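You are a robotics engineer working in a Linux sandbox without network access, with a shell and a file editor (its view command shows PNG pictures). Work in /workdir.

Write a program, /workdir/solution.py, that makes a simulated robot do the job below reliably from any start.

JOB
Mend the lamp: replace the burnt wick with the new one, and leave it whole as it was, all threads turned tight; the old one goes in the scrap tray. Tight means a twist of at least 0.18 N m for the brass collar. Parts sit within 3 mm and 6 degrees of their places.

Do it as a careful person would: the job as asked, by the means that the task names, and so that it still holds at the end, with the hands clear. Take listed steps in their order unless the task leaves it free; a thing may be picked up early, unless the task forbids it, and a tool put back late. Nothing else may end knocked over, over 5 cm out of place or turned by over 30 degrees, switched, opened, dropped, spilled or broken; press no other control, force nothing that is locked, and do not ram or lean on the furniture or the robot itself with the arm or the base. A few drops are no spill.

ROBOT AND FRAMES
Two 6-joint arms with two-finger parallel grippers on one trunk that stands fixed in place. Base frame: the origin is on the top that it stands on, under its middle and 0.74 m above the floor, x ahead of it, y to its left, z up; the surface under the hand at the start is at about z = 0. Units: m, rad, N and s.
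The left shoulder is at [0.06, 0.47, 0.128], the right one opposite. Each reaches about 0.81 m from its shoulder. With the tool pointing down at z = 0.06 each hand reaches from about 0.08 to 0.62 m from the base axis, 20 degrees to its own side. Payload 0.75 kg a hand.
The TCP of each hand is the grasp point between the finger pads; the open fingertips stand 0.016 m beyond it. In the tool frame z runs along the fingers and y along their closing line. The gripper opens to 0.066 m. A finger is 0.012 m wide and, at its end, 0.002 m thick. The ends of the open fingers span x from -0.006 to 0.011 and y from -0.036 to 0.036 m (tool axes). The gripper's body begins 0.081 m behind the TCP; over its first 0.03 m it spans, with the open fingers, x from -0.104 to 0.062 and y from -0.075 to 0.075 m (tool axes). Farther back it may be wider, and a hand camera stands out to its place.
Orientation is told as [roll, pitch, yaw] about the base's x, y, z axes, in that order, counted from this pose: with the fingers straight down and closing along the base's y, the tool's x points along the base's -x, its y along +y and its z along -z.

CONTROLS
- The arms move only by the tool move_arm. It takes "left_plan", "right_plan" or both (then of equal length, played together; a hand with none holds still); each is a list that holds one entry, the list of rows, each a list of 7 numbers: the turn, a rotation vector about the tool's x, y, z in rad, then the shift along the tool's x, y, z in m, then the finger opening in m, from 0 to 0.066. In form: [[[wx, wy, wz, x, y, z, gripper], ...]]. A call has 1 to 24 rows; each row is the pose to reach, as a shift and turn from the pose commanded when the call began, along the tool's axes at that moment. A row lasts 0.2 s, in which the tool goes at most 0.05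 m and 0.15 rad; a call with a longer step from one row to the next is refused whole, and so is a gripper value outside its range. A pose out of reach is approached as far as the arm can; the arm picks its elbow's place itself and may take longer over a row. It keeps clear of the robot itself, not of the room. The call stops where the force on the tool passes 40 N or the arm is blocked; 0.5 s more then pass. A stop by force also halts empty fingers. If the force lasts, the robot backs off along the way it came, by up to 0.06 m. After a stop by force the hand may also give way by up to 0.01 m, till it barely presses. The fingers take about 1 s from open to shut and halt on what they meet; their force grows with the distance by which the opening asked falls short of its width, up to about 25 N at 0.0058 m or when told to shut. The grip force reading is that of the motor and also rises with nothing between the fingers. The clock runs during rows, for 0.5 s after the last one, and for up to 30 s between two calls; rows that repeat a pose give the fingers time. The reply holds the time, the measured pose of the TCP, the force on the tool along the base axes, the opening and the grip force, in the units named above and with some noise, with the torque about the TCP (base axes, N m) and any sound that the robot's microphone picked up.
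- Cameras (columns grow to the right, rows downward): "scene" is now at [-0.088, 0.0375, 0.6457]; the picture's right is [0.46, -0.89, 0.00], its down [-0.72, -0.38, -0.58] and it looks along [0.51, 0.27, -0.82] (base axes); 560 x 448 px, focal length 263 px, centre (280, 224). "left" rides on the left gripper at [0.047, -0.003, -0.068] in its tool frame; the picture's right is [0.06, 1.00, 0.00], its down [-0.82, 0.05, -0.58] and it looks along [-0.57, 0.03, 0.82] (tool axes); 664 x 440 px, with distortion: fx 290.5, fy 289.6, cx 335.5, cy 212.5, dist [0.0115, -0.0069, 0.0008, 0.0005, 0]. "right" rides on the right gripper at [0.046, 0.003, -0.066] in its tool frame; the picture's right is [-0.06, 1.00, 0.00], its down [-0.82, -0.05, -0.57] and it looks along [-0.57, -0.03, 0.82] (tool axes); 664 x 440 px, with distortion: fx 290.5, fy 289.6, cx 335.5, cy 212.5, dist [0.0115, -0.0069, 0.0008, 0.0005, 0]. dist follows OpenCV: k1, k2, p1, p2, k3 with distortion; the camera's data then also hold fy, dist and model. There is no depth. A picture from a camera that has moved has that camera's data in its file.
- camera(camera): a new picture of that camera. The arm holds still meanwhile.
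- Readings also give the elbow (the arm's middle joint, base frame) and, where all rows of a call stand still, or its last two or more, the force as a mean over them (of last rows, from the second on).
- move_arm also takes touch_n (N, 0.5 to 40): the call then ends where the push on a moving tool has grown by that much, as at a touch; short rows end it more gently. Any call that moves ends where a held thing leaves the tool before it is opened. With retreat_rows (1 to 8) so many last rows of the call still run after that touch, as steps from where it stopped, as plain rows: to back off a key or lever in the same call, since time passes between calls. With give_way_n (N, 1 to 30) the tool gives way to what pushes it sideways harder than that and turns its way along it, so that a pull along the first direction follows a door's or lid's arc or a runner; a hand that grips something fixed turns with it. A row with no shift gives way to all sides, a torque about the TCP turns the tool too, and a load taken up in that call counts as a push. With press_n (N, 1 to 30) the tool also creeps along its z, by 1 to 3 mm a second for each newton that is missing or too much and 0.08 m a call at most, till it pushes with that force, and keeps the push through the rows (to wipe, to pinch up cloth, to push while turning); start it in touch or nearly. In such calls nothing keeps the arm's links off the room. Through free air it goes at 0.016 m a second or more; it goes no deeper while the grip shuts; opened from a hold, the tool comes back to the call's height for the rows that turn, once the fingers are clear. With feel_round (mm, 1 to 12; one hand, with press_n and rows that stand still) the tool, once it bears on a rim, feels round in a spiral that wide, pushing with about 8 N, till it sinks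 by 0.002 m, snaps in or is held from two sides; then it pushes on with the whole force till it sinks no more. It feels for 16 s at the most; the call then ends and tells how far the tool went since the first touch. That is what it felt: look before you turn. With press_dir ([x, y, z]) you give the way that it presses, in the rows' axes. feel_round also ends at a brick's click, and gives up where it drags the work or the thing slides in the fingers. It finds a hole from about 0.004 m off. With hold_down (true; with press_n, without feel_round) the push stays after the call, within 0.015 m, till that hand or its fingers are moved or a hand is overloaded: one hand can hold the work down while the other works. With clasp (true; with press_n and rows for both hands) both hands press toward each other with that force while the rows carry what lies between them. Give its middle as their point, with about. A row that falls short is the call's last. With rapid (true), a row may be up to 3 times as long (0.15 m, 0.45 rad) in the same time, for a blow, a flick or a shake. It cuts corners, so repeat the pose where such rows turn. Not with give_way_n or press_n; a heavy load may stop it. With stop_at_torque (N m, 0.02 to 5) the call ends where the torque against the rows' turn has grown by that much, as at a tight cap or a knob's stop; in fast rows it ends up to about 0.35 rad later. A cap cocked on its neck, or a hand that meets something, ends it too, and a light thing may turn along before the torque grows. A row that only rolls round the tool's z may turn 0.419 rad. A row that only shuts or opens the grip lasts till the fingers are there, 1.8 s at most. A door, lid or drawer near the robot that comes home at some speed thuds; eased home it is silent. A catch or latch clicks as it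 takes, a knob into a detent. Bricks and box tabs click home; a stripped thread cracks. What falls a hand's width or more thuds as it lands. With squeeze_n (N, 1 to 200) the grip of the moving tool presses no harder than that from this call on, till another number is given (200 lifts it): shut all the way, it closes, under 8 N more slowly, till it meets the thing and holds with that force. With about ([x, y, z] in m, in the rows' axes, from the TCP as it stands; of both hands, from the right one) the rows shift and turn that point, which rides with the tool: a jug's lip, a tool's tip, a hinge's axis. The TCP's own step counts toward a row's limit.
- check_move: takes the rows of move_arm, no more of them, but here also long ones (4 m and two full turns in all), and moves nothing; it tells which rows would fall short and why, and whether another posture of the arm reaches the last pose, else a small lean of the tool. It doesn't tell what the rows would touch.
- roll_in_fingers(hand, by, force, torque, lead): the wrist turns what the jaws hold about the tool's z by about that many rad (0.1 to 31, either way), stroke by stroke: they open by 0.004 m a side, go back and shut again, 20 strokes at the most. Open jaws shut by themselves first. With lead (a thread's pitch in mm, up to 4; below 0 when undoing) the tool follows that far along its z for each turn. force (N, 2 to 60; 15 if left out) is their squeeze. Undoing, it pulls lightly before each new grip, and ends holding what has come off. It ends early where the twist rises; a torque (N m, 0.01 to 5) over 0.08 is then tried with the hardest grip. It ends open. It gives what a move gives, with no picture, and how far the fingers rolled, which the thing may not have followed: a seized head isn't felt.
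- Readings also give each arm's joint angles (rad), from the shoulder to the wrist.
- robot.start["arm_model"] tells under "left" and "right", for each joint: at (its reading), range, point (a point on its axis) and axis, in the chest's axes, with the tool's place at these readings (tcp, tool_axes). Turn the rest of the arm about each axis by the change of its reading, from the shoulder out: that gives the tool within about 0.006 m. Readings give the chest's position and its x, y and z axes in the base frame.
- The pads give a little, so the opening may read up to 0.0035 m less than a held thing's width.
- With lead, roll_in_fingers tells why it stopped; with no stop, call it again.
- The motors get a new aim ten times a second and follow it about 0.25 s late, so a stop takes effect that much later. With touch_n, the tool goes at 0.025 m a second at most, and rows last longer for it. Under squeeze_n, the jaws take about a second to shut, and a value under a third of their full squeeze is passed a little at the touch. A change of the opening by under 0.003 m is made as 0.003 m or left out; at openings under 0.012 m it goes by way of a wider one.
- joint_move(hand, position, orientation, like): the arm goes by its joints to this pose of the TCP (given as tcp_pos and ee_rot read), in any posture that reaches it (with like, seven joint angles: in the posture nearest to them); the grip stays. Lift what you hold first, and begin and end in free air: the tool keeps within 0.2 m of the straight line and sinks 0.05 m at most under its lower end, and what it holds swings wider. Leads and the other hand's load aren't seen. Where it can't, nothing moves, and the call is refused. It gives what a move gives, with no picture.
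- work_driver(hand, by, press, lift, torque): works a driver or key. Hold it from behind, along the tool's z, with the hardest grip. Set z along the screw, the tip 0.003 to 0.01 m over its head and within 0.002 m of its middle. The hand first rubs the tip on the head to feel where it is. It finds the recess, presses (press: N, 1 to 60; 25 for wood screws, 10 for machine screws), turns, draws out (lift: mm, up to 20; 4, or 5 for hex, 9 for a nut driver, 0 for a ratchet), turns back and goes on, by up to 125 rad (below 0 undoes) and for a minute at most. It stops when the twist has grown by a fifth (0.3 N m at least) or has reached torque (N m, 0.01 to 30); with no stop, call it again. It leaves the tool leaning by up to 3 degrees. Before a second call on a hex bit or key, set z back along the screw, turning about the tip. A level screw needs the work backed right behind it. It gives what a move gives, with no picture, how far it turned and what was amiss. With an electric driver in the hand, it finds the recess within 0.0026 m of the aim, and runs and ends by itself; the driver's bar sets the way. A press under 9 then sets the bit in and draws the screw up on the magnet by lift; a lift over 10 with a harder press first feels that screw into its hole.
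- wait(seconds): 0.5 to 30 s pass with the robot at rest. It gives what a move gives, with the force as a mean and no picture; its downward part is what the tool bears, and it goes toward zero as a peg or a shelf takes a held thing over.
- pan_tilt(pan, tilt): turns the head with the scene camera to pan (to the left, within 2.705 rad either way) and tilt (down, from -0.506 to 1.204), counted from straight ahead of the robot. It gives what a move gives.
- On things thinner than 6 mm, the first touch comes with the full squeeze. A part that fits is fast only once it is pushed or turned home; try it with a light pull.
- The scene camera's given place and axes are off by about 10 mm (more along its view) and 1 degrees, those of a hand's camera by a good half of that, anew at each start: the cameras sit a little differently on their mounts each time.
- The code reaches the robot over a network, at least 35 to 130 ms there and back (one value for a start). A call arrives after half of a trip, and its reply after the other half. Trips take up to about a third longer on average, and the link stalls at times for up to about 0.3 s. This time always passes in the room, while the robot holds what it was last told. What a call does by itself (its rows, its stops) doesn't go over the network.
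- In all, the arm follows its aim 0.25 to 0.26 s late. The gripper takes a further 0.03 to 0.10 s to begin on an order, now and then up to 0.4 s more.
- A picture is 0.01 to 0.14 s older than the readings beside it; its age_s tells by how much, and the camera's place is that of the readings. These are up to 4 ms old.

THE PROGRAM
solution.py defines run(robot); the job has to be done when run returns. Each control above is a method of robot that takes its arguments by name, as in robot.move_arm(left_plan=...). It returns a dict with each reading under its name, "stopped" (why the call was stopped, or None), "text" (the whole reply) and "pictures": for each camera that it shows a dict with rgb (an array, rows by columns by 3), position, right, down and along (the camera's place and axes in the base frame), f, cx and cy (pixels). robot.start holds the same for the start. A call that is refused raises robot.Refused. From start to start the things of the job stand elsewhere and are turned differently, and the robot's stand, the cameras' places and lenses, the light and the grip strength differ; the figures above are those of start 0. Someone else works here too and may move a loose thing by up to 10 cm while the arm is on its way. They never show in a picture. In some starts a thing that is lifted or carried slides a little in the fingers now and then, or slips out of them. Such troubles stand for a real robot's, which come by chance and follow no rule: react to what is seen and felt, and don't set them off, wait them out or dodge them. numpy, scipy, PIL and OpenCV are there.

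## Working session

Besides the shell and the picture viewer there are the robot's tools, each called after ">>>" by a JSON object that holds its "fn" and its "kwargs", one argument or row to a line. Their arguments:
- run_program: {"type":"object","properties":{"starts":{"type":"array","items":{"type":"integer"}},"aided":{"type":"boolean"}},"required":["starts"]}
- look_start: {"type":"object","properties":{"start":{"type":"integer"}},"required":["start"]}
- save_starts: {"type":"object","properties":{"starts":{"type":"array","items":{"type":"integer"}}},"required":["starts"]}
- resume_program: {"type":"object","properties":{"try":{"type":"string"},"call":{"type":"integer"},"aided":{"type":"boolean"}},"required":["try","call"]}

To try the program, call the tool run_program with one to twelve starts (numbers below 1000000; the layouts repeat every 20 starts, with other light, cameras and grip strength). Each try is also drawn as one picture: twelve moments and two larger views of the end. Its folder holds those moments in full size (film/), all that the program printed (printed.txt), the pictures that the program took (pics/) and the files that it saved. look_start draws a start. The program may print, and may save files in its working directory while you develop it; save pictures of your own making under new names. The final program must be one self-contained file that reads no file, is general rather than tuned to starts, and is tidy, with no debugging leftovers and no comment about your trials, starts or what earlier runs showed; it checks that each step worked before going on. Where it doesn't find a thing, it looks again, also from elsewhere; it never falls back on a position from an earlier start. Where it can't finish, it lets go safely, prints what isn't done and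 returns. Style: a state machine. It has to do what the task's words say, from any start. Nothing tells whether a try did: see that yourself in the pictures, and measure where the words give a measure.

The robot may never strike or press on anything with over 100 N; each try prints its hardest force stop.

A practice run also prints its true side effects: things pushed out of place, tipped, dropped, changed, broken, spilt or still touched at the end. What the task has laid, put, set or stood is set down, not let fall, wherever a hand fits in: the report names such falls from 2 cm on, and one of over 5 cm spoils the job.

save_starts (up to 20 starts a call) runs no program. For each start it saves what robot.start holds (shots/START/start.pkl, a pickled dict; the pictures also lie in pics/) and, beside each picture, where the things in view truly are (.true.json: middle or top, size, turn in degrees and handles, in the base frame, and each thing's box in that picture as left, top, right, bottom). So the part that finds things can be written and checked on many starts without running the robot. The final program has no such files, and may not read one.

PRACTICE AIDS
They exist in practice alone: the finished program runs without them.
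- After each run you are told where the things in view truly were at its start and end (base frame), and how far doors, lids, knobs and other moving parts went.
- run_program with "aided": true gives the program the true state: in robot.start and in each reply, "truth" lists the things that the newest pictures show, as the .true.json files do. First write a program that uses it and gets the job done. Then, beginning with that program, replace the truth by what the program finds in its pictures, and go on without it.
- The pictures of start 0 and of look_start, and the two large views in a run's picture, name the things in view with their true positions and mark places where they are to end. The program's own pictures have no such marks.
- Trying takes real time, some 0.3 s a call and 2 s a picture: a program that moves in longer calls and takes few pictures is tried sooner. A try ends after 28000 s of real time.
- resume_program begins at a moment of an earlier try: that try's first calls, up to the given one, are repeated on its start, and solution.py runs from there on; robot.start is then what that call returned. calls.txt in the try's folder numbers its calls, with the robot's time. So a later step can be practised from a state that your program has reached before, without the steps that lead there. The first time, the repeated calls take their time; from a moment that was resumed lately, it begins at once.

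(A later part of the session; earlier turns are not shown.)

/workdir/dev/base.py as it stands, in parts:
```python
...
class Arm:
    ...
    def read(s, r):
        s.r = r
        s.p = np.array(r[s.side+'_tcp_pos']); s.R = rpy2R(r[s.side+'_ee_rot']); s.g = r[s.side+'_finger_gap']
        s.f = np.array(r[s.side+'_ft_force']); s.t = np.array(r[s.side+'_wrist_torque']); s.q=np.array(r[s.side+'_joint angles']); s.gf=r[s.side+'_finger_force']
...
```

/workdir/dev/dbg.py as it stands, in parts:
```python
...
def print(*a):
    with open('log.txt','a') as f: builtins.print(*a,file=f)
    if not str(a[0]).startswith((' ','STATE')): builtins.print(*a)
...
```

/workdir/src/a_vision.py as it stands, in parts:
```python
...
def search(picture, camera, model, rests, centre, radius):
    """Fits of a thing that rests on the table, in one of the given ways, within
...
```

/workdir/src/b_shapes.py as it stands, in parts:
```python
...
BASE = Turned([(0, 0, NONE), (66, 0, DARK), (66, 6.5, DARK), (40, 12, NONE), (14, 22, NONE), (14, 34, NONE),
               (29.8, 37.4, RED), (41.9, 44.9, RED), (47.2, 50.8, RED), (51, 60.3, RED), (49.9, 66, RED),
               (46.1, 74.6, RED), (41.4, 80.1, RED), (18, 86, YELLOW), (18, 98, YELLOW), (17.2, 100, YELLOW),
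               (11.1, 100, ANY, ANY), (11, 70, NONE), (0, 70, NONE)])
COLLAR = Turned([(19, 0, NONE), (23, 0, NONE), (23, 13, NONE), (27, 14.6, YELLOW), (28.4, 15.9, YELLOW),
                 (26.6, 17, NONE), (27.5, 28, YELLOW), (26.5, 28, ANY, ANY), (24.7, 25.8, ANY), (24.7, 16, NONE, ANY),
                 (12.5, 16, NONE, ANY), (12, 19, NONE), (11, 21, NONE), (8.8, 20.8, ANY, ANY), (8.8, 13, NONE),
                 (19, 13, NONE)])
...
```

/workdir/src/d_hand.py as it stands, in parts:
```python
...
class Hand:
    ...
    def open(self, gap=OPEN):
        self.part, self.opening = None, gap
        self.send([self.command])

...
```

>>> {"fn": "run_program", "kwargs": {
  "starts": [24,28,29,30,31,32,33,34,35,36,37,38],
  "aided": true
}}

```text
start 24: the program ran to its end; ended at 535 s after 412 calls; force stops 0; side effects: none; picture: runs/030_start24/film.png
truly, at the start (base frame, m): new wick middle [0.049, -0.126, 0.034], turned 144.0 degrees; flame cone middle [0.295, 0.05, 0.124], turned -90.0 degrees; glass chimney middle [0.295, 0.05, 0.174], turned -90.0 degrees; brass collar middle [0.295, 0.05, 0.105], turned -90.0 degrees; burnt wick middle [0.295, 0.05, 0.106], turned -90.0 degrees; lamp scrap top [0.255, 0.36, 0.004], turned -90.0 degrees; oil lamp base middle [0.295, 0.05, 0.05], turned -90.0 degrees; scrap tray middle [0.255, 0.36, 0.011], turned -90.0 degrees; wick holder middle [0.235, -0.25, 0.017], turned -90.0 degrees; leaflet middle [0.583, 0.171, 0.133], turned -88.0 degrees
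truly, at the end (base frame, m): flame cone middle [0.295, 0.05, 0.124], turned -90.0 degrees; glass chimney middle [0.295, 0.05, 0.174], turned -90.0 degrees; brass collar middle [0.295, 0.049, 0.105], turned -16.0 degrees; burnt wick middle [0.25, 0.367, 0.038], turned -58.0 degrees; lamp scrap top [0.255, 0.36, 0.004], turned -90.0 degrees; scrap tray middle [0.255, 0.36, 0.011], turned -90.0 degrees; wick holder middle [0.235, -0.25, 0.017], turned -90.0 degrees; oil lamp base middle [0.295, 0.049, 0.05], turned -95.0 degrees; leaflet middle [0.583, 0.171, 0.133], turned -88.0 degrees
The lamp is whole again with its new wick, and the burnt one is in the scrap tray.

start 28: the program ran to its end; ended at 520 s after 395 calls; force stops 0; side effects: none; picture: runs/030_start28/film.png
truly, at the start (base frame, m): new wick middle [0.237, -0.131, 0.034], turned 116.0 degrees; flame cone middle [0.295, 0.05, 0.124], turned -90.0 degrees; glass chimney middle [0.295, 0.05, 0.174], turned -90.0 degrees; brass collar middle [0.295, 0.05, 0.105], turned -90.0 degrees; burnt wick middle [0.295, 0.05, 0.106], turned -90.0 degrees; lamp scrap top [0.255, 0.36, 0.004], turned -90.0 degrees; scrap tray middle [0.255, 0.36, 0.011], turned -90.0 degrees; leaflet middle [0.554, 0.176, 0.133], turned -85.0 degrees; oil lamp base middle [0.295, 0.05, 0.05], turned -90.0 degrees; wick holder middle [0.235, -0.25, 0.017], turned -90.0 degrees
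truly, at the end (base frame, m): new wick middle [0.296, 0.049, 0.106], turned 142.0 degrees; flame cone middle [0.296, 0.05, 0.124], turned -90.0 degrees; glass chimney middle [0.296, 0.05, 0.174], turned -90.0 degrees; brass collar middle [0.296, 0.049, 0.105], turned 9.0 degrees; burnt wick middle [0.255, 0.36, 0.038], turned -57.0 degrees; lamp scrap top [0.255, 0.36, 0.004], turned -90.0 degrees; scrap tray middle [0.255, 0.36, 0.011], turned -90.0 degrees; wick holder middle [0.235, -0.25, 0.017], turned -90.0 degrees; oil lamp base middle [0.296, 0.049, 0.05], turned -87.0 degrees; leaflet middle [0.554, 0.176, 0.133], turned -85.0 degrees
The lamp is whole again with its new wick, and the burnt one is in the scrap tray.

start 29: the program ran to its end; ended at 564 s after 454 calls; force stops 0; side effects: none; picture: runs/030_start29/film.png
truly, at the start (base frame, m): new wick middle [0.338, -0.013, 0.034], turned 135.0 degrees; flame cone middle [0.295, 0.15, 0.124], turned -90.0 degrees; glass chimney middle [0.295, 0.15, 0.174], turned -90.0 degrees; brass collar middle [0.295, 0.15, 0.105], turned -90.0 degrees; burnt wick middle [0.295, 0.15, 0.106], turned -90.0 degrees; lamp scrap top [0.255, 0.46, 0.004], turned -90.0 degrees; scrap tray middle [0.255, 0.46, 0.011], turned -90.0 degrees; oil lamp base middle [0.295, 0.15, 0.05], turned -90.0 degrees; leaflet middle [0.53, 0.154, 0.133], turned -94.0 degrees
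truly, at the end (base frame, m): flame cone middle [0.295, 0.15, 0.124], turned -91.0 degrees; glass chimney middle [0.294, 0.151, 0.174], turned -90.0 degrees; brass collar middle [0.295, 0.151, 0.105], turned -9.0 degrees; burnt wick middle [0.254, 0.459, 0.038], turned -44.0 degrees; lamp scrap top [0.255, 0.46, 0.004], turned -90.0 degrees; scrap tray middle [0.255, 0.46, 0.011], turned -90.0 degrees; wick holder middle [0.235, -0.15, 0.017], turned -90.0 degrees; oil lamp base middle [0.295, 0.151, 0.05], turned -95.0 degrees
The lamp is whole again with its new wick, and the burnt one is in the scrap tray.

start 30: the program ran to its end; ended at 523 s after 405 calls; force stops 0; side effects: none; picture: runs/030_start30/film.png
truly, at the start (base frame, m): new wick middle [0.263, -0.082, 0.034], turned -28.0 degrees; flame cone middle [0.295, 0.1, 0.124], turned -90.0 degrees; glass chimney middle [0.295, 0.1, 0.174], turned -90.0 degrees; brass collar middle [0.295, 0.1, 0.105], turned -90.0 degrees; lamp scrap top [0.255, 0.41, 0.004], turned -90.0 degrees; scrap tray middle [0.255, 0.41, 0.011], turned -90.0 degrees; leaflet middle [0.583, 0.224, 0.133], turned -97.0 degrees; wick holder middle [0.235, -0.2, 0.017], turned -90.0 degrees; oil lamp base middle [0.295, 0.1, 0.05], turned -90.0 degrees
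truly, at the end (base frame, m): flame cone middle [0.295, 0.1, 0.124], turned -90.0 degrees; glass chimney middle [0.295, 0.101, 0.174], turned -90.0 degrees; brass collar middle [0.295, 0.1, 0.105], turned -8.0 degrees; burnt wick middle [0.253, 0.41, 0.038], turned -50.0 degrees; lamp scrap top [0.255, 0.41, 0.004], turned -90.0 degrees; scrap tray middle [0.255, 0.41, 0.011], turned -90.0 degrees; wick holder middle [0.235, -0.2, 0.017], turned -90.0 degrees; oil lamp base middle [0.295, 0.1, 0.05], turned -93.0 degrees; leaflet middle [0.583, 0.224, 0.133], turned -97.0 degrees
The lamp is whole again with its new wick, and the burnt one is in the scrap tray.

start 31: the program ran to its end; ended at 501 s after 401 calls; force stops 0; side effects: none; picture: runs/030_start31/film.png
truly, at the start (base frame, m): new wick middle [0.087, -0.101, 0.034], turned -23.0 degrees; flame cone middle [0.295, 0.15, 0.124], turned -90.0 degrees; glass chimney middle [0.295, 0.15, 0.174], turned -90.0 degrees; brass collar middle [0.295, 0.15, 0.105], turned -90.0 degrees; burnt wick middle [0.295, 0.15, 0.106], turned -90.0 degrees; lamp scrap top [0.255, 0.46, 0.004], turned -90.0 degrees; scrap tray middle [0.255, 0.46, 0.011], turned -90.0 degrees; oil lamp base middle [0.295, 0.15, 0.05], turned -90.0 degrees; leaflet middle [0.507, 0.194, 0.133], turned -93.0 degrees; wick holder middle [0.235, -0.15, 0.017], turned -90.0 degrees
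truly, at the end (base frame, m): flame cone middle [0.294, 0.151, 0.124], turned -90.0 degrees; glass chimney middle [0.294, 0.151, 0.174], turned -94.0 degrees; brass collar middle [0.294, 0.151, 0.105], turned -3.0 degrees; burnt wick middle [0.252, 0.459, 0.038], turned -45.0 degrees; lamp scrap top [0.255, 0.46, 0.004], turned -90.0 degrees; scrap tray middle [0.255, 0.46, 0.011], turned -90.0 degrees; oil lamp base middle [0.294, 0.151, 0.05], turned -90.0 degrees; wick holder middle [0.235, -0.15, 0.017], turned -90.0 degrees; leaflet middle [0.507, 0.194, 0.133], turned -93.0 degrees
The lamp is whole again with its new wick, and the burnt one is in the scrap tray.

start 32: the program ran to its end; ended at 456 s after 352 calls; force stops 0; side effects: none; picture: runs/030_start32/film.png
truly, at the start (base frame, m): new wick middle [0.272, -0.01, 0.034], turned -175.0 degrees; flame cone middle [0.295, 0.15, 0.124], turned -90.0 degrees; glass chimney middle [0.295, 0.15, 0.174], turned -90.0 degrees; brass collar middle [0.295, 0.15, 0.105], turned -90.0 degrees; burnt wick middle [0.295, 0.15, 0.106], turned -90.0 degrees; lamp scrap top [0.255, 0.46, 0.004], turned -90.0 degrees; oil lamp base middle [0.295, 0.15, 0.05], turned -90.0 degrees; scrap tray middle [0.255, 0.46, 0.011], turned -90.0 degrees; leaflet middle [0.553, 0.175, 0.133], turned -93.0 degrees; wick holder middle [0.235, -0.15, 0.017], turned -90.0 degrees
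truly, at the end (base frame, m): flame cone middle [0.294, 0.15, 0.124], turned -90.0 degrees; glass chimney middle [0.295, 0.148, 0.174], turned -90.0 degrees; brass collar middle [0.294, 0.149, 0.105], turned -6.0 degrees; burnt wick middle [0.255, 0.459, 0.038], turned -40.0 degrees; lamp scrap top [0.255, 0.46, 0.004], turned -90.0 degrees; scrap tray middle [0.255, 0.46, 0.011], turned -90.0 degrees; oil lamp base middle [0.294, 0.149, 0.05], turned -90.0 degrees; wick holder middle [0.235, -0.15, 0.017], turned -90.0 degrees
The lamp is whole again with its new wick, and the burnt one is in the scrap tray.

start 33: the program ran to its end; ended at 460 s after 382 calls; force stops 0; side effects: none; picture: runs/030_start33/film.png
truly, at the start (base frame, m): new wick middle [0.226, -0.041, 0.034], turned -169.0 degrees; flame cone middle [0.295, 0.15, 0.124], turned -90.0 degrees; glass chimney middle [0.295, 0.15, 0.174], turned -90.0 degrees; brass collar middle [0.295, 0.15, 0.105], turned -90.0 degrees; lamp scrap top [0.255, 0.46, 0.004], turned -90.0 degrees; scrap tray middle [0.255, 0.46, 0.011], turned -90.0 degrees; oil lamp base middle [0.295, 0.15, 0.05], turned -90.0 degrees; leaflet middle [0.555, 0.176, 0.133], turned -84.0 degrees; wick holder middle [0.235, -0.15, 0.017], turned -90.0 degrees
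truly, at the end (base frame, m): flame cone middle [0.294, 0.151, 0.124], turned -91.0 degrees; glass chimney middle [0.295, 0.15, 0.174], turned -91.0 degrees; brass collar middle [0.295, 0.15, 0.105], turned -1.0 degrees; burnt wick middle [0.255, 0.46, 0.038], turned -41.0 degrees; lamp scrap top [0.255, 0.46, 0.004], turned -90.0 degrees; scrap tray middle [0.255, 0.46, 0.011], turned -90.0 degrees; oil lamp base middle [0.295, 0.15, 0.05], turned -89.0 degrees; wick holder middle [0.235, -0.15, 0.017], turned -90.0 degrees
The lamp is whole again with its new wick, and the burnt one is in the scrap tray.

start 34: the program ran to its end; ended at 487 s after 406 calls; force stops 0; side effects: none; picture: runs/030_start34/film.png
truly, at the start (base frame, m): new wick middle [0.326, -0.093, 0.034], turned 10.0 degrees; flame cone middle [0.295, 0.15, 0.124], turned -90.0 degrees; glass chimney middle [0.295, 0.15, 0.174], turned -90.0 degrees; brass collar middle [0.295, 0.15, 0.105], turned -90.0 degrees; burnt wick middle [0.295, 0.15, 0.106], turned -90.0 degrees; lamp scrap top [0.255, 0.46, 0.004], turned -90.0 degrees; scrap tray middle [0.255, 0.46, 0.011], turned -90.0 degrees; oil lamp base middle [0.295, 0.15, 0.05], turned -90.0 degrees; leaflet middle [0.574, 0.152, 0.133], turned -82.0 degrees; wick holder middle [0.235, -0.15, 0.017], turned -90.0 degrees
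truly, at the end (base frame, m): flame cone middle [0.294, 0.15, 0.124], turned -90.0 degrees; glass chimney middle [0.295, 0.15, 0.174], turned -93.0 degrees; brass collar middle [0.295, 0.15, 0.105], turned 8.0 degrees; burnt wick middle [0.255, 0.462, 0.038], turned -40.0 degrees; lamp scrap top [0.255, 0.46, 0.004], turned -90.0 degrees; scrap tray middle [0.255, 0.46, 0.011], turned -90.0 degrees; oil lamp base middle [0.295, 0.15, 0.05], turned -91.0 degrees; wick holder middle [0.235, -0.15, 0.017], turned -90.0 degrees
The lamp is whole again with its new wick, and the burnt one is in the scrap tray.

start 35: the program ran to its end; ended at 455 s after 360 calls; force stops 0; side effects: none; picture: runs/030_start35/film.png
truly, at the start (base frame, m): new wick middle [0.151, -0.008, 0.034], turned -63.0 degrees; flame cone middle [0.295, 0.05, 0.124], turned -90.0 degrees; glass chimney middle [0.295, 0.05, 0.174], turned -90.0 degrees; brass collar middle [0.295, 0.05, 0.105], turned -90.0 degrees; burnt wick middle [0.295, 0.05, 0.106], turned -90.0 degrees; lamp scrap top [0.255, 0.36, 0.004], turned -90.0 degrees; oil lamp base middle [0.295, 0.05, 0.05], turned -90.0 degrees; leaflet middle [0.517, 0.181, 0.133], turned -100.0 degrees; scrap tray middle [0.255, 0.36, 0.011], turned -90.0 degrees; wick holder middle [0.235, -0.25, 0.017], turned -90.0 degrees
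truly, at the end (base frame, m): flame cone middle [0.294, 0.051, 0.124], turned -90.0 degrees; glass chimney middle [0.295, 0.051, 0.174], turned -89.0 degrees; brass collar middle [0.295, 0.051, 0.105], turned 6.0 degrees; burnt wick middle [0.259, 0.361, 0.038], turned -57.0 degrees; lamp scrap top [0.255, 0.36, 0.004], turned -90.0 degrees; scrap tray middle [0.255, 0.36, 0.011], turned -90.0 degrees; leaflet middle [0.517, 0.181, 0.133], turned -100.0 degrees; wick holder middle [0.235, -0.25, 0.017], turned -90.0 degrees; oil lamp base middle [0.295, 0.051, 0.05], turned -90.0 degrees
The lamp is whole again with its new wick, and the burnt one is in the scrap tray.

start 36: the program ran to its end; ended at 526 s after 425 calls; force stops 0; side effects: none; picture: runs/030_start36/film.png
truly, at the start (base frame, m): new wick middle [0.189, -0.011, 0.034], turned 133.0 degrees; flame cone middle [0.295, 0.15, 0.124], turned -90.0 degrees; glass chimney middle [0.295, 0.15, 0.174], turned -90.0 degrees; brass collar middle [0.295, 0.15, 0.105], turned -90.0 degrees; burnt wick middle [0.295, 0.15, 0.106], turned -90.0 degrees; lamp scrap top [0.255, 0.46, 0.004], turned -90.0 degrees; oil lamp base middle [0.295, 0.15, 0.05], turned -90.0 degrees; scrap tray middle [0.255, 0.46, 0.011], turned -90.0 degrees; leaflet middle [0.526, 0.19, 0.133], turned -98.0 degrees; wick holder middle [0.235, -0.15, 0.017], turned -90.0 degrees
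truly, at the end (base frame, m): flame cone middle [0.295, 0.151, 0.124], turned -97.0 degrees; glass chimney middle [0.295, 0.151, 0.174], turned -95.0 degrees; brass collar middle [0.295, 0.151, 0.105], turned 7.0 degrees; burnt wick middle [0.254, 0.458, 0.038], turned -43.0 degrees; lamp scrap top [0.255, 0.46, 0.004], turned -90.0 degrees; scrap tray middle [0.255, 0.46, 0.011], turned -90.0 degrees; oil lamp base middle [0.295, 0.151, 0.05], turned -92.0 degrees; leaflet middle [0.526, 0.19, 0.133], turned -98.0 degrees; wick holder middle [0.235, -0.15, 0.017], turned -90.0 degrees
TROUBLE 40 the flame cone slipped out of the fingers
TROUBLE 338 the flame cone slipped out of the fingers
The lamp is whole again with its new wick, and the burnt one is in the scrap tray.

start 37: the program ran to its end; ended at 862 s after 669 calls; force stops 0; side effects: none; picture: runs/030_start37/film.png
truly, at the start (base frame, m): new wick middle [0.092, -0.024, 0.034], turned 27.0 degrees; flame cone middle [0.295, 0.15, 0.124], turned -90.0 degrees; glass chimney middle [0.295, 0.15, 0.174], turned -90.0 degrees; brass collar middle [0.295, 0.15, 0.105], turned -90.0 degrees; burnt wick middle [0.295, 0.15, 0.106], turned -90.0 degrees; lamp scrap top [0.255, 0.46, 0.004], turned -90.0 degrees; oil lamp base middle [0.295, 0.15, 0.05], turned -90.0 degrees; scrap tray middle [0.255, 0.46, 0.011], turned -90.0 degrees; leaflet middle [0.563, 0.211, 0.133], turned -96.0 degrees; wick holder middle [0.235, -0.15, 0.017], turned -90.0 degrees
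truly, at the end (base frame, m): flame cone middle [0.295, 0.151, 0.124], turned -91.0 degrees; glass chimney middle [0.296, 0.152, 0.174], turned -91.0 degrees; brass collar middle [0.296, 0.151, 0.105], turned -55.0 degrees; burnt wick middle [0.253, 0.462, 0.038], turned -38.0 degrees; lamp scrap top [0.255, 0.46, 0.004], turned -90.0 degrees; scrap tray middle [0.255, 0.46, 0.011], turned -90.0 degrees; oil lamp base middle [0.296, 0.151, 0.05], turned -142.0 degrees; wick holder middle [0.235, -0.15, 0.017], turned -90.0 degrees; leaflet middle [0.563, 0.211, 0.133], turned -96.0 degrees
TROUBLE 443 the collar does not come tight
The lamp is whole again with its new wick, and the burnt one is in the scrap tray.

start 38: the program ran to its end; ended at 459 s after 386 calls; force stops 0; side effects: none; picture: runs/030_start38/film.png
truly, at the start (base frame, m): new wick middle [0.183, -0.013, 0.034], turned 135.0 degrees; flame cone middle [0.295, 0.15, 0.124], turned -90.0 degrees; glass chimney middle [0.295, 0.15, 0.174], turned -90.0 degrees; brass collar middle [0.295, 0.15, 0.105], turned -90.0 degrees; lamp scrap top [0.255, 0.46, 0.004], turned -90.0 degrees; scrap tray middle [0.255, 0.46, 0.011], turned -90.0 degrees; leaflet middle [0.538, 0.165, 0.133], turned -104.0 degrees; oil lamp base middle [0.295, 0.15, 0.05], turned -90.0 degrees; wick holder middle [0.235, -0.15, 0.017], turned -90.0 degrees
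truly, at the end (base frame, m): flame cone middle [0.295, 0.15, 0.124], turned -91.0 degrees; glass chimney middle [0.295, 0.15, 0.174], turned -90.0 degrees; brass collar middle [0.295, 0.15, 0.105], turned 12.0 degrees; burnt wick middle [0.259, 0.459, 0.038], turned -48.0 degrees; lamp scrap top [0.255, 0.46, 0.004], turned -90.0 degrees; scrap tray middle [0.255, 0.46, 0.011], turned -90.0 degrees; oil lamp base middle [0.295, 0.15, 0.05], turned -88.0 degrees; leaflet middle [0.538, 0.165, 0.133], turned -104.0 degrees; wick holder middle [0.235, -0.15, 0.017], turned -90.0 degrees
The lamp is whole again with its new wick, and the burnt one is in the scrap tray.
```

```bash
cd /workdir; dev/sum.sh 030 | grep -A3 "start37\|start29\|start36" | cut -c1-520; python3 - <<'EOF'
import re
L=open('/workdir/runs/030_start37/log.txt').read().split('\n')
on=False
for l in L:
    if l.startswith('STATE tighten'): on=True
    if l.startswith('TROUBLE'): print(l); break
    if on and ('roll' in l or 'pull_up' in l or 'twist_felt' in l or 'COLLAR' in l or 'shut' in l.split(' n=')[0][-6:]):
        l=re.sub(r'ax=\[.*?\] ','',l); l=re.sub(r'\{.*\}','',l); print(re.sub(r' +',' ',l)[:170])
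EOF
```

```text
== 030_start29
survey0 lift_off1 park18 lift_off34 park51 unscrew66 park122 lift_off138 scrap151 pick_up171 pass_on194 pick_up209 fit222 pick_up250 fit260 tighten285 put_back338 pick_up366 fit384 pick_up412 fit424 finish451
== 030_start30
survey0 lift_off1 park14 lift_off29 park40 unscrew55 park112 lift_off127 scrap142 pick_up160 pass_on174 pick_up189 fit202 pick_up234 fit244 tighten271 put_back319 pick_up331 fit342 pick_up369 fit379 finish402
--
== 030_start36
survey0 lift_off1 park13 lift_off27 [TROUBLE 40 the flame cone slipped out of the fingers] retreat40 seek40 lift_off42 park54 unscrew68 park124 lift_off138 scrap152 pick_up170 fit186 pick_up218 fit231 tighten255 put_back305 pick_up324 fit337 [TROUBLE 338 the flame cone slipped out of the fingers] retreat338 seek338 pick_up343 fit355 pick_up384 fit398 finish422
== 030_start37
survey0 lift_off1 park12 lift_off27 park37 unscrew53 park105 lift_off119 scrap132 pick_up150 pass_on166 pick_up182 fit196 pick_up231 fit248 tighten278 [TROUBLE 443 the collar does not come tight] retreat443 unscrew444 fit502 tighten526 put_back575 pick_up591 fit604 pick_up627 fit639 finish666
== 030_start38
survey0 lift_off1 park16 lift_off31 park41 unscrew58 park111 lift_off127 scrap138 pick_up153 fit167 pick_up199 fit209 tighten240 put_back295 pick_up307 fit319 pick_up347 fit357 finish383
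 279 l wind_up.roll n=1 p=[299.0 157.9 115.6] s=2.60 gap=65.5 b=-3.5 tz=0.06 
 [280] COLLAR m=0.57 s=0.57 n=635 at=[298.6 159.1 97.3] d=[-0.3 1.2 1.4] tilt=[-0.2 0.8]
 [282] COLLAR m=0.59 s=0.60 n=637 at=[298.9 158.7 97.4] d=[-0.5 1.4 -0.2] tilt=[-0.1 0.7]
 284 l wind_up.shut n=1 p=[299.0 159.9 118.6] s=2.60 gap=54.9 b=-0.8 tz=0.02 | COL(293, 155) z98 y-90 t0
 286 l tighten.twist_felt n=3 p=[299.2 159.7 117.7] s=2.60 gap=54.9 b=4.5 tz=0.01 
 287 l tighten.roll n=21 p=[296.3 159.5 115.7] s=-2.59 gap=54.9 b=5.9 tz=0.07 | NEW(292, 156) z72 y116 t0 | COL(292, 156) z95 y-28 t0 | BASE(292, 156) z0 y-89 t0
 289 l wind_up.roll n=13 p=[298.6 160.8 114.3] s=2.59 gap=65.8 b=-1.9 tz=-0.01 
 [290] COLLAR m=0.60 s=0.61 n=645 at=[298.0 160.1 96.1] d=[-0.1 1.0 -1.7] tilt=[-0.2 0.7]
 292 l wind_up.shut n=1 p=[297.8 161.7 114.5] s=2.60 gap=53.8 b=-2.7 tz=0.04 
 294 l tighten.twist_felt n=3 p=[297.8 161.7 114.2] s=2.59 gap=53.8 b=4.6 tz=-0.01 | NEW(292, 155) z72 y116 t0
 295 l tighten.roll n=21 p=[294.1 161.8 110.9] s=-2.59 gap=53.2 b=0.7 tz=0.10 | NEW(290, 157) z72 y115 t0 | COL(290, 158) z94 y33 t0 | BASE(290, 158) z0 y-90 t0
 297 l wind_up.roll n=13 p=[296.9 162.5 110.6] s=2.58 gap=66.1 b=-3.0 tz=-0.01 
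 [298] COLLAR m=0.60 s=0.60 n=653 at=[295.8 162.2 94.5] d=[-0.1 0.9 -1.4] tilt=[-0.1 0.8]
 [301] COLLAR m=0.59 s=0.59 n=629 at=[295.9 162.0 94.4] d=[-0.2 0.9 -0.2] tilt=[-0.2 0.9]
 303 l wind_up.shut n=1 p=[296.0 162.6 114.9] s=2.60 gap=55.2 b=-4.2 tz=0.01 
 305 l tighten.twist_felt n=3 p=[296.0 162.6 114.8] s=2.61 gap=55.2 b=8.6 tz=-0.04 
 306 l tighten.roll n=21 p=[294.6 162.2 113.0] s=-2.59 gap=55.2 b=4.3 tz=0.09 | NEW(290, 158) z72 y115 t0 | COL(289, 159) z92 y95 t0 | BASE(289, 159) z0 y-90 t0
 308 l wind_up.roll n=13 p=[294.9 163.2 111.0] s=2.58 gap=66.1 b=-1.8 tz=0.00 
 [309] COLLAR m=0.58 s=0.59 n=641 at=[295.4 163.0 92.7] d=[-0.3 0.9 -1.7] tilt=[-0.2 0.7]
 311 l wind_up.shut n=1 p=[295.4 163.9 110.7] s=2.59 gap=53.8 b=-2.1 tz=-0.02 
 313 l tighten.twist_felt n=3 p=[295.7 163.8 109.7] s=2.59 gap=53.5 b=5.4 tz=0.05 
 314 l tighten.roll n=19 p=[296.0 164.2 107.1] s=-1.17 gap=53.2 b=-3.8 tz=-0.06 stopped in row 18 (left hand): the torque grew by the amount | NEW(291, 162) z72 y100 t0 |
 315 l pull_up.press n=1 p=[296.0 164.1 107.1] s=-1.16 gap=53.2 b=0.7 tz=-0.07 
 316 l tighten.pull_up n=1 p=[296.0 164.1 107.1] s=-1.17 gap=53.2 b=2.1 tz=0.04 
 317 l pull_up.twist_felt n=3 p=[296.0 164.1 107.0] s=-1.17 gap=53.2 b=2.1 tz=0.00 
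 318 l tighten.pull_up n=1 p=[295.8 164.0 106.7] s=-1.19 gap=52.9 b=3.1 tz=0.04 | COL(291, 163) z91 y-118 t0
 319 l pull_up.twist_felt n=3 p=[295.8 164.0 106.6] s=-1.19 gap=52.9 b=3.7 tz=0.05 
 320 l tighten.pull_up n=1 p=[295.7 164.0 106.6] s=-1.20 gap=52.9 b=0.1 tz=0.04 | COL(291, 163) z91 y-119 t0
 321 l pull_up.twist_felt n=3 p=[295.7 164.0 106.6] s=-1.20 gap=52.9 b=-0.8 tz=0.04 
 322 l tighten.pull_up n=1 p=[295.7 164.0 106.6] s=-1.21 gap=52.9 b=1.5 tz=0.09 
 323 l pull_up.twist_felt n=3 p=[295.7 164.0 106.6] s=-1.21 gap=52.9 b=2.4 tz=0.08 
 324 l tighten.pull_up n=1 p=[295.7 164.0 106.6] s=-1.23 gap=52.9 b=1.3 tz=0.07 | COL(291, 163) z91 y-120 t0
 325 l pull_up.twist_felt n=3 p=[295.7 164.0 106.5] s=-1.23 gap=52.9 b=2.2 tz=0.02 
 326 l tighten.pull_up n=1 p=[295.7 164.0 106.5] s=-1.24 gap=52.9 b=1.3 tz=0.08 | COL(291, 163) z91 y-121 t0
 327 l pull_up.twist_felt n=3 p=[295.7 164.0 106.5] s=-1.24 gap=52.9 b=1.8 tz=0.10 
 328 l tighten.pull_up n=1 p=[295.7 164.0 106.5] s=-1.25 gap=52.9 b=2.5 tz=0.12 | COL(291, 163) z91 y-122 t0
 329 l pull_up.twist_felt n=3 p=[295.7 164.0 106.5] s=-1.26 gap=52.9 b=0.7 tz=0.10 
 330 l tighten.pull_up n=1 p=[295.6 164.0 106.5] s=-1.26 gap=52.9 b=2.4 tz=0.14 
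 331 l pull_up.twist_felt n=3 p=[295.6 164.0 106.5] s=-1.27 gap=52.9 b=1.5 tz=0.15 
 332 l tighten.pull_up n=1 p=[295.6 164.0 106.5] s=-1.28 gap=52.9 b=2.3 tz=0.16 | COL(291, 163) z91 y-123 t0
 333 l pull_up.twist_felt n=3 p=[295.6 164.0 106.5] s=-1.28 gap=52.9 b=1.7 tz=0.18 
 334 l tighten.pull_up n=1 p=[295.6 164.0 106.5] s=-1.30 gap=52.9 b=1.8 tz=0.12 | COL(291, 163) z91 y-124 t0
 335 l pull_up.twist_felt n=3 p=[295.6 164.0 106.4] s=-1.30 gap=52.9 b=1.9 tz=0.09 
 336 l tighten.pull_up n=1 p=[295.6 164.0 106.4] s=-1.31 gap=52.9 b=1.9 tz=0.22 | COL(291, 163) z91 y-125 t0
 337 l pull_up.twist_felt n=3 p=[295.6 164.0 106.4] s=-1.31 gap=52.9 b=1.5 tz=0.22 
 338 l tighten.pull_up n=1 p=[295.6 164.0 106.4] s=-1.32 gap=52.9 b=2.1 tz=0.20 
 339 l pull_up.twist_felt n=3 p=[295.6 164.0 106.4] s=-1.32 gap=52.9 b=1.8 tz=0.19 
 341 l wind_up.roll n=10 p=[295.0 162.1 106.2] s=2.57 gap=65.8 b=-1.5 tz=0.01 
 [342] COLLAR m=0.57 s=0.57 n=618 at=[296.8 166.4 91.7] d=[ 0.1 0.5 -1.4] tilt=[-0.2 0.8]
 [345] COLLAR m=0.61 s=0.61 n=613 at=[296.9 166.6 92.0] d=[-0.1 0.8 0.4] tilt=[-0.3 0.9]
 347 l wind_up.shut n=1 p=[296.5 165.7 111.3] s=2.61 gap=53.8 b=-2.1 tz=0.09 | NEW(290, 162) z72 y100 t0 | COL(290, 163) z91 y-125 t0 | BASE(290, 163) z0 y-105 t0
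 349 l tighten.twist_felt n=3 p=[296.5 165.7 111.3] s=2.61 gap=53.8 b=7.3 tz=0.01 
 350 l tighten.roll n=6 p=[296.5 164.2 110.9] s=2.52 gap=53.8 b=-3.8 tz=-0.08 stopped in row 3 (left hand): the torque grew by the amount | NEW(290, 160) z72 y91 t0 | COL
 351 l pull_up.press n=1 p=[296.5 164.1 111.0] s=2.52 gap=53.8 b=-2.1 tz=-0.08 
 352 l tighten.pull_up n=1 p=[296.5 164.2 110.9] s=2.52 gap=53.8 b=5.1 tz=0.02 
 353 l pull_up.twist_felt n=3 p=[296.5 164.2 110.9] s=2.52 gap=53.8 b=3.9 tz=-0.01 
 354 l tighten.pull_up n=1 p=[296.5 164.1 110.9] s=2.51 gap=53.8 b=4.7 tz=0.10 
 355 l pull_up.twist_felt n=3 p=[296.5 164.1 110.9] s=2.51 gap=53.8 b=4.4 tz=0.10 
 356 l tighten.pull_up n=1 p=[296.5 164.1 110.9] s=2.50 gap=53.8 b=4.4 tz=0.11 | COL(290, 161) z91 y-132 t0
 357 l pull_up.twist_felt n=3 p=[296.5 164.1 110.9] s=2.50 gap=53.8 b=3.4 tz=0.12 
 358 l tighten.pull_up n=1 p=[296.5 164.1 110.9] s=2.49 gap=53.8 b=2.1 tz=0.16 | COL(290, 161) z91 y-133 t0
 359 l pull_up.twist_felt n=3 p=[296.5 164.1 110.9] s=2.49 gap=53.8 b=1.9 tz=0.13 
 360 l tighten.pull_up n=1 p=[296.5 164.1 110.9] s=2.48 gap=53.8 b=3.9 tz=0.12 | COL(290, 161) z91 y-134 t0
 361 l pull_up.twist_felt n=3 p=[296.5 164.1 110.8] s=2.47 gap=53.8 b=4.4 tz=0.16 
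 362 l tighten.pull_up n=1 p=[296.5 164.1 110.9] s=2.46 gap=53.8 b=0.8 tz=0.22 
 363 l pull_up.twist_felt n=3 p=[296.6 164.1 110.9] s=2.46 gap=53.8 b=0.1 tz=0.21 | COL(290, 161) z91 y-135 t0
 364 l tighten.pull_up n=1 p=[296.6 164.1 110.9] s=2.45 gap=53.8 b=-2.5 tz=0.23 
 365 l pull_up.twist_felt n=3 p=[296.6 164.1 110.9] s=2.45 gap=53.8 b=-1.7 tz=0.25 
 366 l tighten.pull_up n=1 p=[296.6 164.1 110.8] s=2.44 gap=53.8 b=5.6 tz=0.25 | COL(290, 161) z91 y-136 t0
 367 l pull_up.twist_felt n=3 p=[296.6 164.1 110.8] s=2.44 gap=53.8 b=6.0 tz=0.28 
 368 l tighten.pull_up n=1 p=[296.6 164.1 110.8] s=2.43 gap=53.8 b=-1.1 tz=0.32 
 369 l pull_up.twist_felt n=3 p=[296.6 164.1 110.8] s=2.43 gap=53.8 b=-2.7 tz=0.30 
 [371] COLLAR m=0.57 s=0.57 n=625 at=[296.5 165.0 91.6] d=[-0.0 0.9 0.1] tilt=[0.0 0.8]
 372 l wind_up.roll n=1 p=[296.6 164.3 110.6] s=2.59 gap=65.8 b=-2.5 tz=-0.04 
 [373] COLLAR m=0.58 s=0.58 n=633 at=[296.3 164.8 91.6] d=[-0.2 0.9 -0.1] tilt=[-0.2 0.7]
 375 l wind_up.shut n=1 p=[296.4 165.6 111.7] s=2.60 gap=54.9 b=-3.3 tz=0.00 
 377 l tighten.twist_felt n=3 p=[296.4 165.6 111.7] s=2.60 gap=54.9 b=-0.1 tz=-0.07 
 378 l tighten.roll n=6 p=[296.8 166.0 111.7] s=2.40 gap=53.8 b=-0.8 tz=-0.04 stopped in row 3 (left hand): the torque grew by the amount | NEW(290, 160) z72 y80 t0 | COL
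 379 l pull_up.press n=1 p=[296.7 166.0 111.7] s=2.40 gap=53.8 b=1.4 tz=-0.03 
 380 l tighten.pull_up n=1 p=[296.7 166.0 111.6] s=2.40 gap=53.8 b=4.2 tz=-0.01 
 381 l pull_up.twist_felt n=3 p=[296.7 166.0 111.6] s=2.39 gap=53.8 b=4.9 tz=-0.01 
 382 l tighten.pull_up n=1 p=[296.8 165.9 111.6] s=2.39 gap=53.8 b=1.7 tz=0.05 | COL(290, 161) z91 y-141 t0
 383 l pull_up.twist_felt n=3 p=[296.8 165.9 111.6] s=2.39 gap=53.8 b=1.0 tz=0.02 
 384 l tighten.pull_up n=1 p=[296.8 165.9 111.6] s=2.37 gap=53.8 b=1.0 tz=0.08 | COL(290, 161) z91 y-142 t0
 385 l pull_up.twist_felt n=3 p=[296.8 165.9 111.6] s=2.37 gap=53.8 b=1.4 tz=0.09 
 386 l tighten.pull_up n=1 p=[296.8 165.9 111.6] s=2.36 gap=53.8 b=1.5 tz=0.05 
 387 l pull_up.twist_felt n=3 p=[296.8 165.9 111.6] s=2.36 gap=53.8 b=1.3 tz=0.10 
 388 l tighten.pull_up n=1 p=[296.8 165.9 111.6] s=2.35 gap=53.8 b=1.2 tz=0.11 | COL(290, 161) z91 y-143 t0
 389 l pull_up.twist_felt n=3 p=[296.8 165.9 111.6] s=2.35 gap=53.8 b=1.8 tz=0.12 
 390 l tighten.pull_up n=1 p=[296.9 165.9 111.6] s=2.33 gap=53.8 b=2.1 tz=0.11 | NEW(290, 160) z72 y79 t0 | COL(290, 161) z91 y-144 t0
 391 l pull_up.twist_felt n=3 p=[296.9 165.9 111.6] s=2.33 gap=53.8 b=3.5 tz=0.14 
 392 l tighten.pull_up n=1 p=[296.9 165.9 111.6] s=2.32 gap=53.8 b=3.9 tz=0.14 
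 393 l pull_up.twist_felt n=3 p=[296.9 165.9 111.6] s=2.32 gap=53.8 b=2.2 tz=0.16 | COL(290, 161) z91 y-145 t0
 394 l tighten.pull_up n=1 p=[296.9 165.9 111.6] s=2.31 gap=53.8 b=1.0 tz=0.18 
 395 l pull_up.twist_felt n=3 p=[296.9 165.9 111.6] s=2.31 gap=53.8 b=1.2 tz=0.17 
 396 l tighten.pull_up n=1 p=[296.9 165.9 111.6] s=2.30 gap=53.8 b=0.8 tz=0.23 | COL(290, 161) z91 y-146 t0
 397 l pull_up.twist_felt n=3 p=[296.9 165.9 111.6] s=2.30 gap=53.8 b=1.5 tz=0.23 
 [399] COLLAR m=0.55 s=0.56 n=631 at=[296.8 165.0 91.6] d=[0.1 1.0 0.2] tilt=[0.1 0.9]
 400 l wind_up.roll n=1 p=[297.9 164.9 111.6] s=2.57 gap=65.8 b=-1.3 tz=-0.01 
 [401] COLLAR m=0.58 s=0.58 n=627 at=[296.6 164.9 91.9] d=[-0.2 0.9 -0.4] tilt=[-0.2 0.7]
 [406] COLLAR m=0.59 s=0.59 n=620 at=[296.4 164.7 91.7] d=[-0.2 1.1 0.2] tilt=[-0.1 0.8]
 [409] COLLAR m=0.59 s=0.59 n=625 at=[296.5 164.7 91.7] d=[-0.1 0.9 -0.0] tilt=[-0.2 0.7]
 411 l wind_up.shut n=1 p=[296.3 164.9 112.4] s=2.61 gap=55.2 b=-3.9 tz=-0.04 
 413 l tighten.twist_felt n=3 p=[296.3 164.8 112.4] s=2.61 gap=55.2 b=9.3 tz=-0.01 
 414 l tighten.roll n=6 p=[296.8 164.2 112.0] s=2.55 gap=54.3 b=-3.0 tz=-0.04 stopped in row 3 (left hand): the torque grew by the amount | NEW(290, 160) z72 y73 t0 | COL
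 415 l pull_up.press n=1 p=[296.8 164.2 112.0] s=2.55 gap=54.0 b=-0.4 tz=-0.04 
 416 l tighten.pull_up n=1 p=[296.8 164.1 112.0] s=2.55 gap=54.0 b=1.0 tz=0.09 
 417 l pull_up.twist_felt n=3 p=[296.8 164.1 112.0] s=2.55 gap=54.0 b=1.3 tz=0.11 
 418 l tighten.pull_up n=1 p=[296.8 164.1 112.0] s=2.55 gap=54.0 b=1.4 tz=0.23 
 419 l pull_up.twist_felt n=3 p=[296.8 164.1 112.0] s=2.55 gap=54.0 b=0.8 tz=0.24 
 420 l tighten.pull_up n=1 p=[296.8 164.1 112.0] s=2.55 gap=54.0 b=1.1 tz=0.30 
 421 l pull_up.twist_felt n=3 p=[296.8 164.1 112.0] s=2.55 gap=54.0 b=1.1 tz=0.30 
 [423] COLLAR m=0.58 s=0.58 n=627 at=[296.5 164.4 91.5] d=[-0.3 0.9 -0.1] tilt=[-0.1 0.7]
 424 l wind_up.roll n=1 p=[297.1 164.0 111.9] s=2.56 gap=66.1 b=-2.1 tz=-0.01 
 [425] COLLAR m=0.59 s=0.59 n=627 at=[296.6 164.3 91.5] d=[-0.2 0.9 0.2] tilt=[-0.1 0.7]
 427 l wind_up.shut n=1 p=[297.0 163.9 112.0] s=2.57 gap=53.8 b=-4.5 tz=0.00 
 429 l tighten.twist_felt n=3 p=[297.0 163.8 112.0] s=2.57 gap=53.8 b=1.9 tz=-0.04 
 430 l tighten.roll n=7 p=[297.0 163.0 112.3] s=2.52 gap=53.8 b=-3.2 tz=-0.28 stopped in row 2 (left hand): the torque grew by the amount | NEW(290, 159) z72 y69 t0 | COL
 431 l pull_up.press n=1 p=[297.0 163.0 112.3] s=2.53 gap=53.8 b=0.1 tz=-0.31 
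 432 l tighten.pull_up n=1 p=[297.0 163.0 112.3] s=2.53 gap=53.8 b=0.3 tz=-0.13 
 433 l pull_up.twist_felt n=3 p=[297.0 163.0 112.3] s=2.53 gap=53.8 b=0.9 tz=-0.14 
 434 l tighten.pull_up n=1 p=[297.0 163.0 112.2] s=2.53 gap=53.8 b=0.8 tz=-0.08 
 435 l pull_up.twist_felt n=3 p=[297.0 163.0 112.2] s=2.53 gap=53.8 b=1.1 tz=-0.05 
 436 l tighten.pull_up n=1 p=[297.0 163.0 112.2] s=2.53 gap=53.8 b=1.9 tz=0.08 
 437 l pull_up.twist_felt n=3 p=[297.0 163.0 112.2] s=2.53 gap=53.8 b=1.7 tz=0.05 
 438 l tighten.pull_up n=1 p=[297.0 163.0 112.2] s=2.53 gap=53.8 b=1.7 tz=0.21 
 439 l pull_up.twist_felt n=3 p=[297.0 163.0 112.2] s=2.53 gap=53.8 b=1.8 tz=0.21 
 440 l tighten.pull_up n=1 p=[297.0 163.0 112.2] s=2.53 gap=53.8 b=2.0 tz=0.33 
 441 l pull_up.twist_felt n=3 p=[297.0 163.0 112.2] s=2.53 gap=53.8 b=1.4 tz=0.31 
 [443] COLLAR m=0.57 s=0.57 n=627 at=[296.8 163.1 91.8] d=[-0.1 0.9 0.1] tilt=[-0.1 0.7]
TROUBLE 443 the collar does not come tight
```

```bash
cd /workdir/dev && cat > t45.py <<'EOF'
import re,glob,sys
for d in sorted(sum([glob.glob(f'/workdir/runs/{p}_start*/log.txt') for p in sys.argv[1:]],[])):
    out=[]; cur=[]; idle=None; basez=None; wait=False; rise0=None; state=None
    for l in open(d):
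        if l.startswith('STATE'): state=l.split()[1]
        m=re.search(r'(\w+\.\w+) n=.* b=(\S+) tz=(\S+)',l)
        if m:
            if m[1]=='tighten.twist_felt': idle=float(m[3])
            if m[1]=='pull_up.twist_felt': cur.append(float(m[3]))
            if m[1].endswith('.open') and cur: out.append(f'idle{idle} n{len(cur)} {cur[-3:]}'); cur=[]; wait=True
        if 'tighten.open' in l or (' tighten n=' in l and cur): pass
        m=re.search(r'\] (BASE|COLLAR) m=.* at=\[(.*?)\]',l)
        if m:
            z=float(m[2].split()[2])
            if m[1]=='BASE': basez=z
            else:
                if state=='unscrew' and rise0 is None and z-basez<93 and 'n=6' in l or state=='unscrew' and rise0 is None and 'n=5' in l: rise0=z-basez-91
                if wait: out.append(f'rise{z-basez-91:.1f}'); wait=False
    print(d[14:25],'first',None if rise0 is None else round(rise0,1),' '.join(out))
EOF
python3 t45.py 027 029 030
```

```text
027_start10 first 0.2 idle0.02 n4 [0.13, 0.27, 0.37] rise0.0
027_start13 first 0.2 idle0.02 n6 [0.11, 0.27, 0.31] rise0.2
027_start17 first -0.2 idle-0.02 n4 [0.14, 0.25, 0.4] rise-0.1
027_start19 first 0.3 idle0.03 n4 [0.11, 0.19, 0.39] rise-0.2
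027_start20 first -0.2 idle0.0 n4 [0.06, 0.2, 0.39] rise0.1
027_start21 first None 
027_start22 first 0.3 idle0.02 n4 [0.16, 0.3, 0.36] rise-0.1
027_start23 first 0.2 idle0.06 n4 [0.13, 0.3, 0.36] rise0.0
027_start5/ first 0.7 idle0.0 n5 [0.1, 0.2, 0.38] rise0.2
027_start7/ first 0.2 idle-0.01 n4 [0.09, 0.2, 0.38] rise0.0
029_start24 first 0.3 idle0.02 n6 [0.18, 0.24, 0.35] rise0.4
029_start25 first 0.5 idle0.0 n4 [0.05, 0.12, 0.32] rise0.6
029_start26 first -0.1 idle0.06 n4 [0.19, 0.25, 0.35] rise0.2
029_start27 first 0.2 idle-0.03 n3 [0.04, 0.13, 0.28] rise0.0
030_start24 first 0.5 idle0.0 n5 [0.05, 0.19, 0.36] rise0.1
030_start28 first -0.1 idle0.01 n3 [0.09, 0.13, 0.31] rise-0.1
030_start29 first 0.8 idle0.0 n4 [0.01, 0.17, 0.31] rise0.4
030_start30 first 0.4 idle-0.02 n3 [0.06, 0.21, 0.28] rise0.2
030_start31 first 0.0 idle0.05 n4 [0.18, 0.26, 0.45] rise-0.2
030_start32 first -0.2 idle0.04 n5 [0.2, 0.32, 0.5] rise-0.3
030_start33 first 0.2 idle-0.01 n4 [0.12, 0.18, 0.29] rise0.0
030_start34 first 0.2 idle0.0 n4 [0.17, 0.2, 0.33] rise0.3
030_start35 first -0.1 idle-0.02 n3 [0.03, 0.16, 0.28] rise0.0
030_start36 first 0.0 idle0.03 n5 [0.21, 0.25, 0.36] rise-0.1
030_start37 first 0.7 idle0.05 n12 [0.09, 0.22, 0.19] rise0.8 idle0.01 n9 [0.25, 0.28, 0.3] rise1.4 idle-0.07 n9 [0.16, 0.17, 0.23] rise1.5 idle-0.01 n3 [0.11, 0.24, 0.3] rise1.2 idle-0.04 n5 [0.05, 0.21, 0.31] rise1.4 idle0.02 n5 [0.19, 0.28, 0.45] rise0.7
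030_start38 first 0.1 idle0.03 n3 [0.05, 0.16, 0.32] rise0.2
```

```bash
cd /workdir/dev && cat > t46.py <<'EOF'
import re,glob,sys,numpy as np,collections
H={'CHIMNEY':(107,67.5),'CONE':(107,17.5),'NEW_WICK':(72,34)}
R=collections.defaultdict(list)
for d in sorted(sum([glob.glob(f'/workdir/runs/{p}_start*/log.txt') for p in sys.argv[1:]],[])):
    L=open(d).read().split('\n')
    for i,l in enumerate(L):
        if 'fit.let_go' in l:
            fits={}
            for x in L[i+1:i+12]:
                if x.startswith(('STATE','TROUBLE')): break
                m=re.search(r'\] (\w+) m=(\S+) .* at=\[(.*?)\] .*tilt=\[(.*?)\]',x)
                if m and float(m[2])>fits.get(m[1],(-9,))[0]: fits[m[1]]=(float(m[2]),np.array(m[3].split(),float),np.radians(np.array(m[4].split(),float)))
            b=fits.pop('BASE')
            for k,(m,p,t) in fits.items():
                off=np.linalg.norm(p[:2]+t*H[k][1]-b[1][:2]-b[2]*80)
                R[k].append((off/2.6,(p[2]-b[1][2]-H[k][0])/2,np.linalg.norm(t)/0.075,m,d[14:25]))
for k,v in R.items():
    a=np.array([x[:4] for x in v]); print(k,len(v),'median',np.median(a,0).round(2),'max',a.max(0).round(2),'min',a.min(0).round(2),[v[i][4] for i in a[:,:3].argmax(0)])
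EOF
python3 t46.py 019 027 029 030
```

```text
NEW_WICK 34 median [ 0.2  -0.02  0.12  0.68] max [0.67 0.95 0.23 0.72] min [ 0.02 -0.55  0.    0.54] ['019_start18', '030_start30', '029_start25']
CONE 32 median [ 0.19 -0.23  0.05  0.86] max [0.71 0.15 0.16 0.92] min [ 0.02 -0.5   0.02  0.72] ['030_start29', '019_start12', '030_start24']
CHIMNEY 33 median [0.32 0.25 0.12 0.72] max [0.99 0.55 0.31 0.8 ] min [ 0.04 -0.05  0.02  0.56] ['029_start25', '029_start27', '027_start5/']
```

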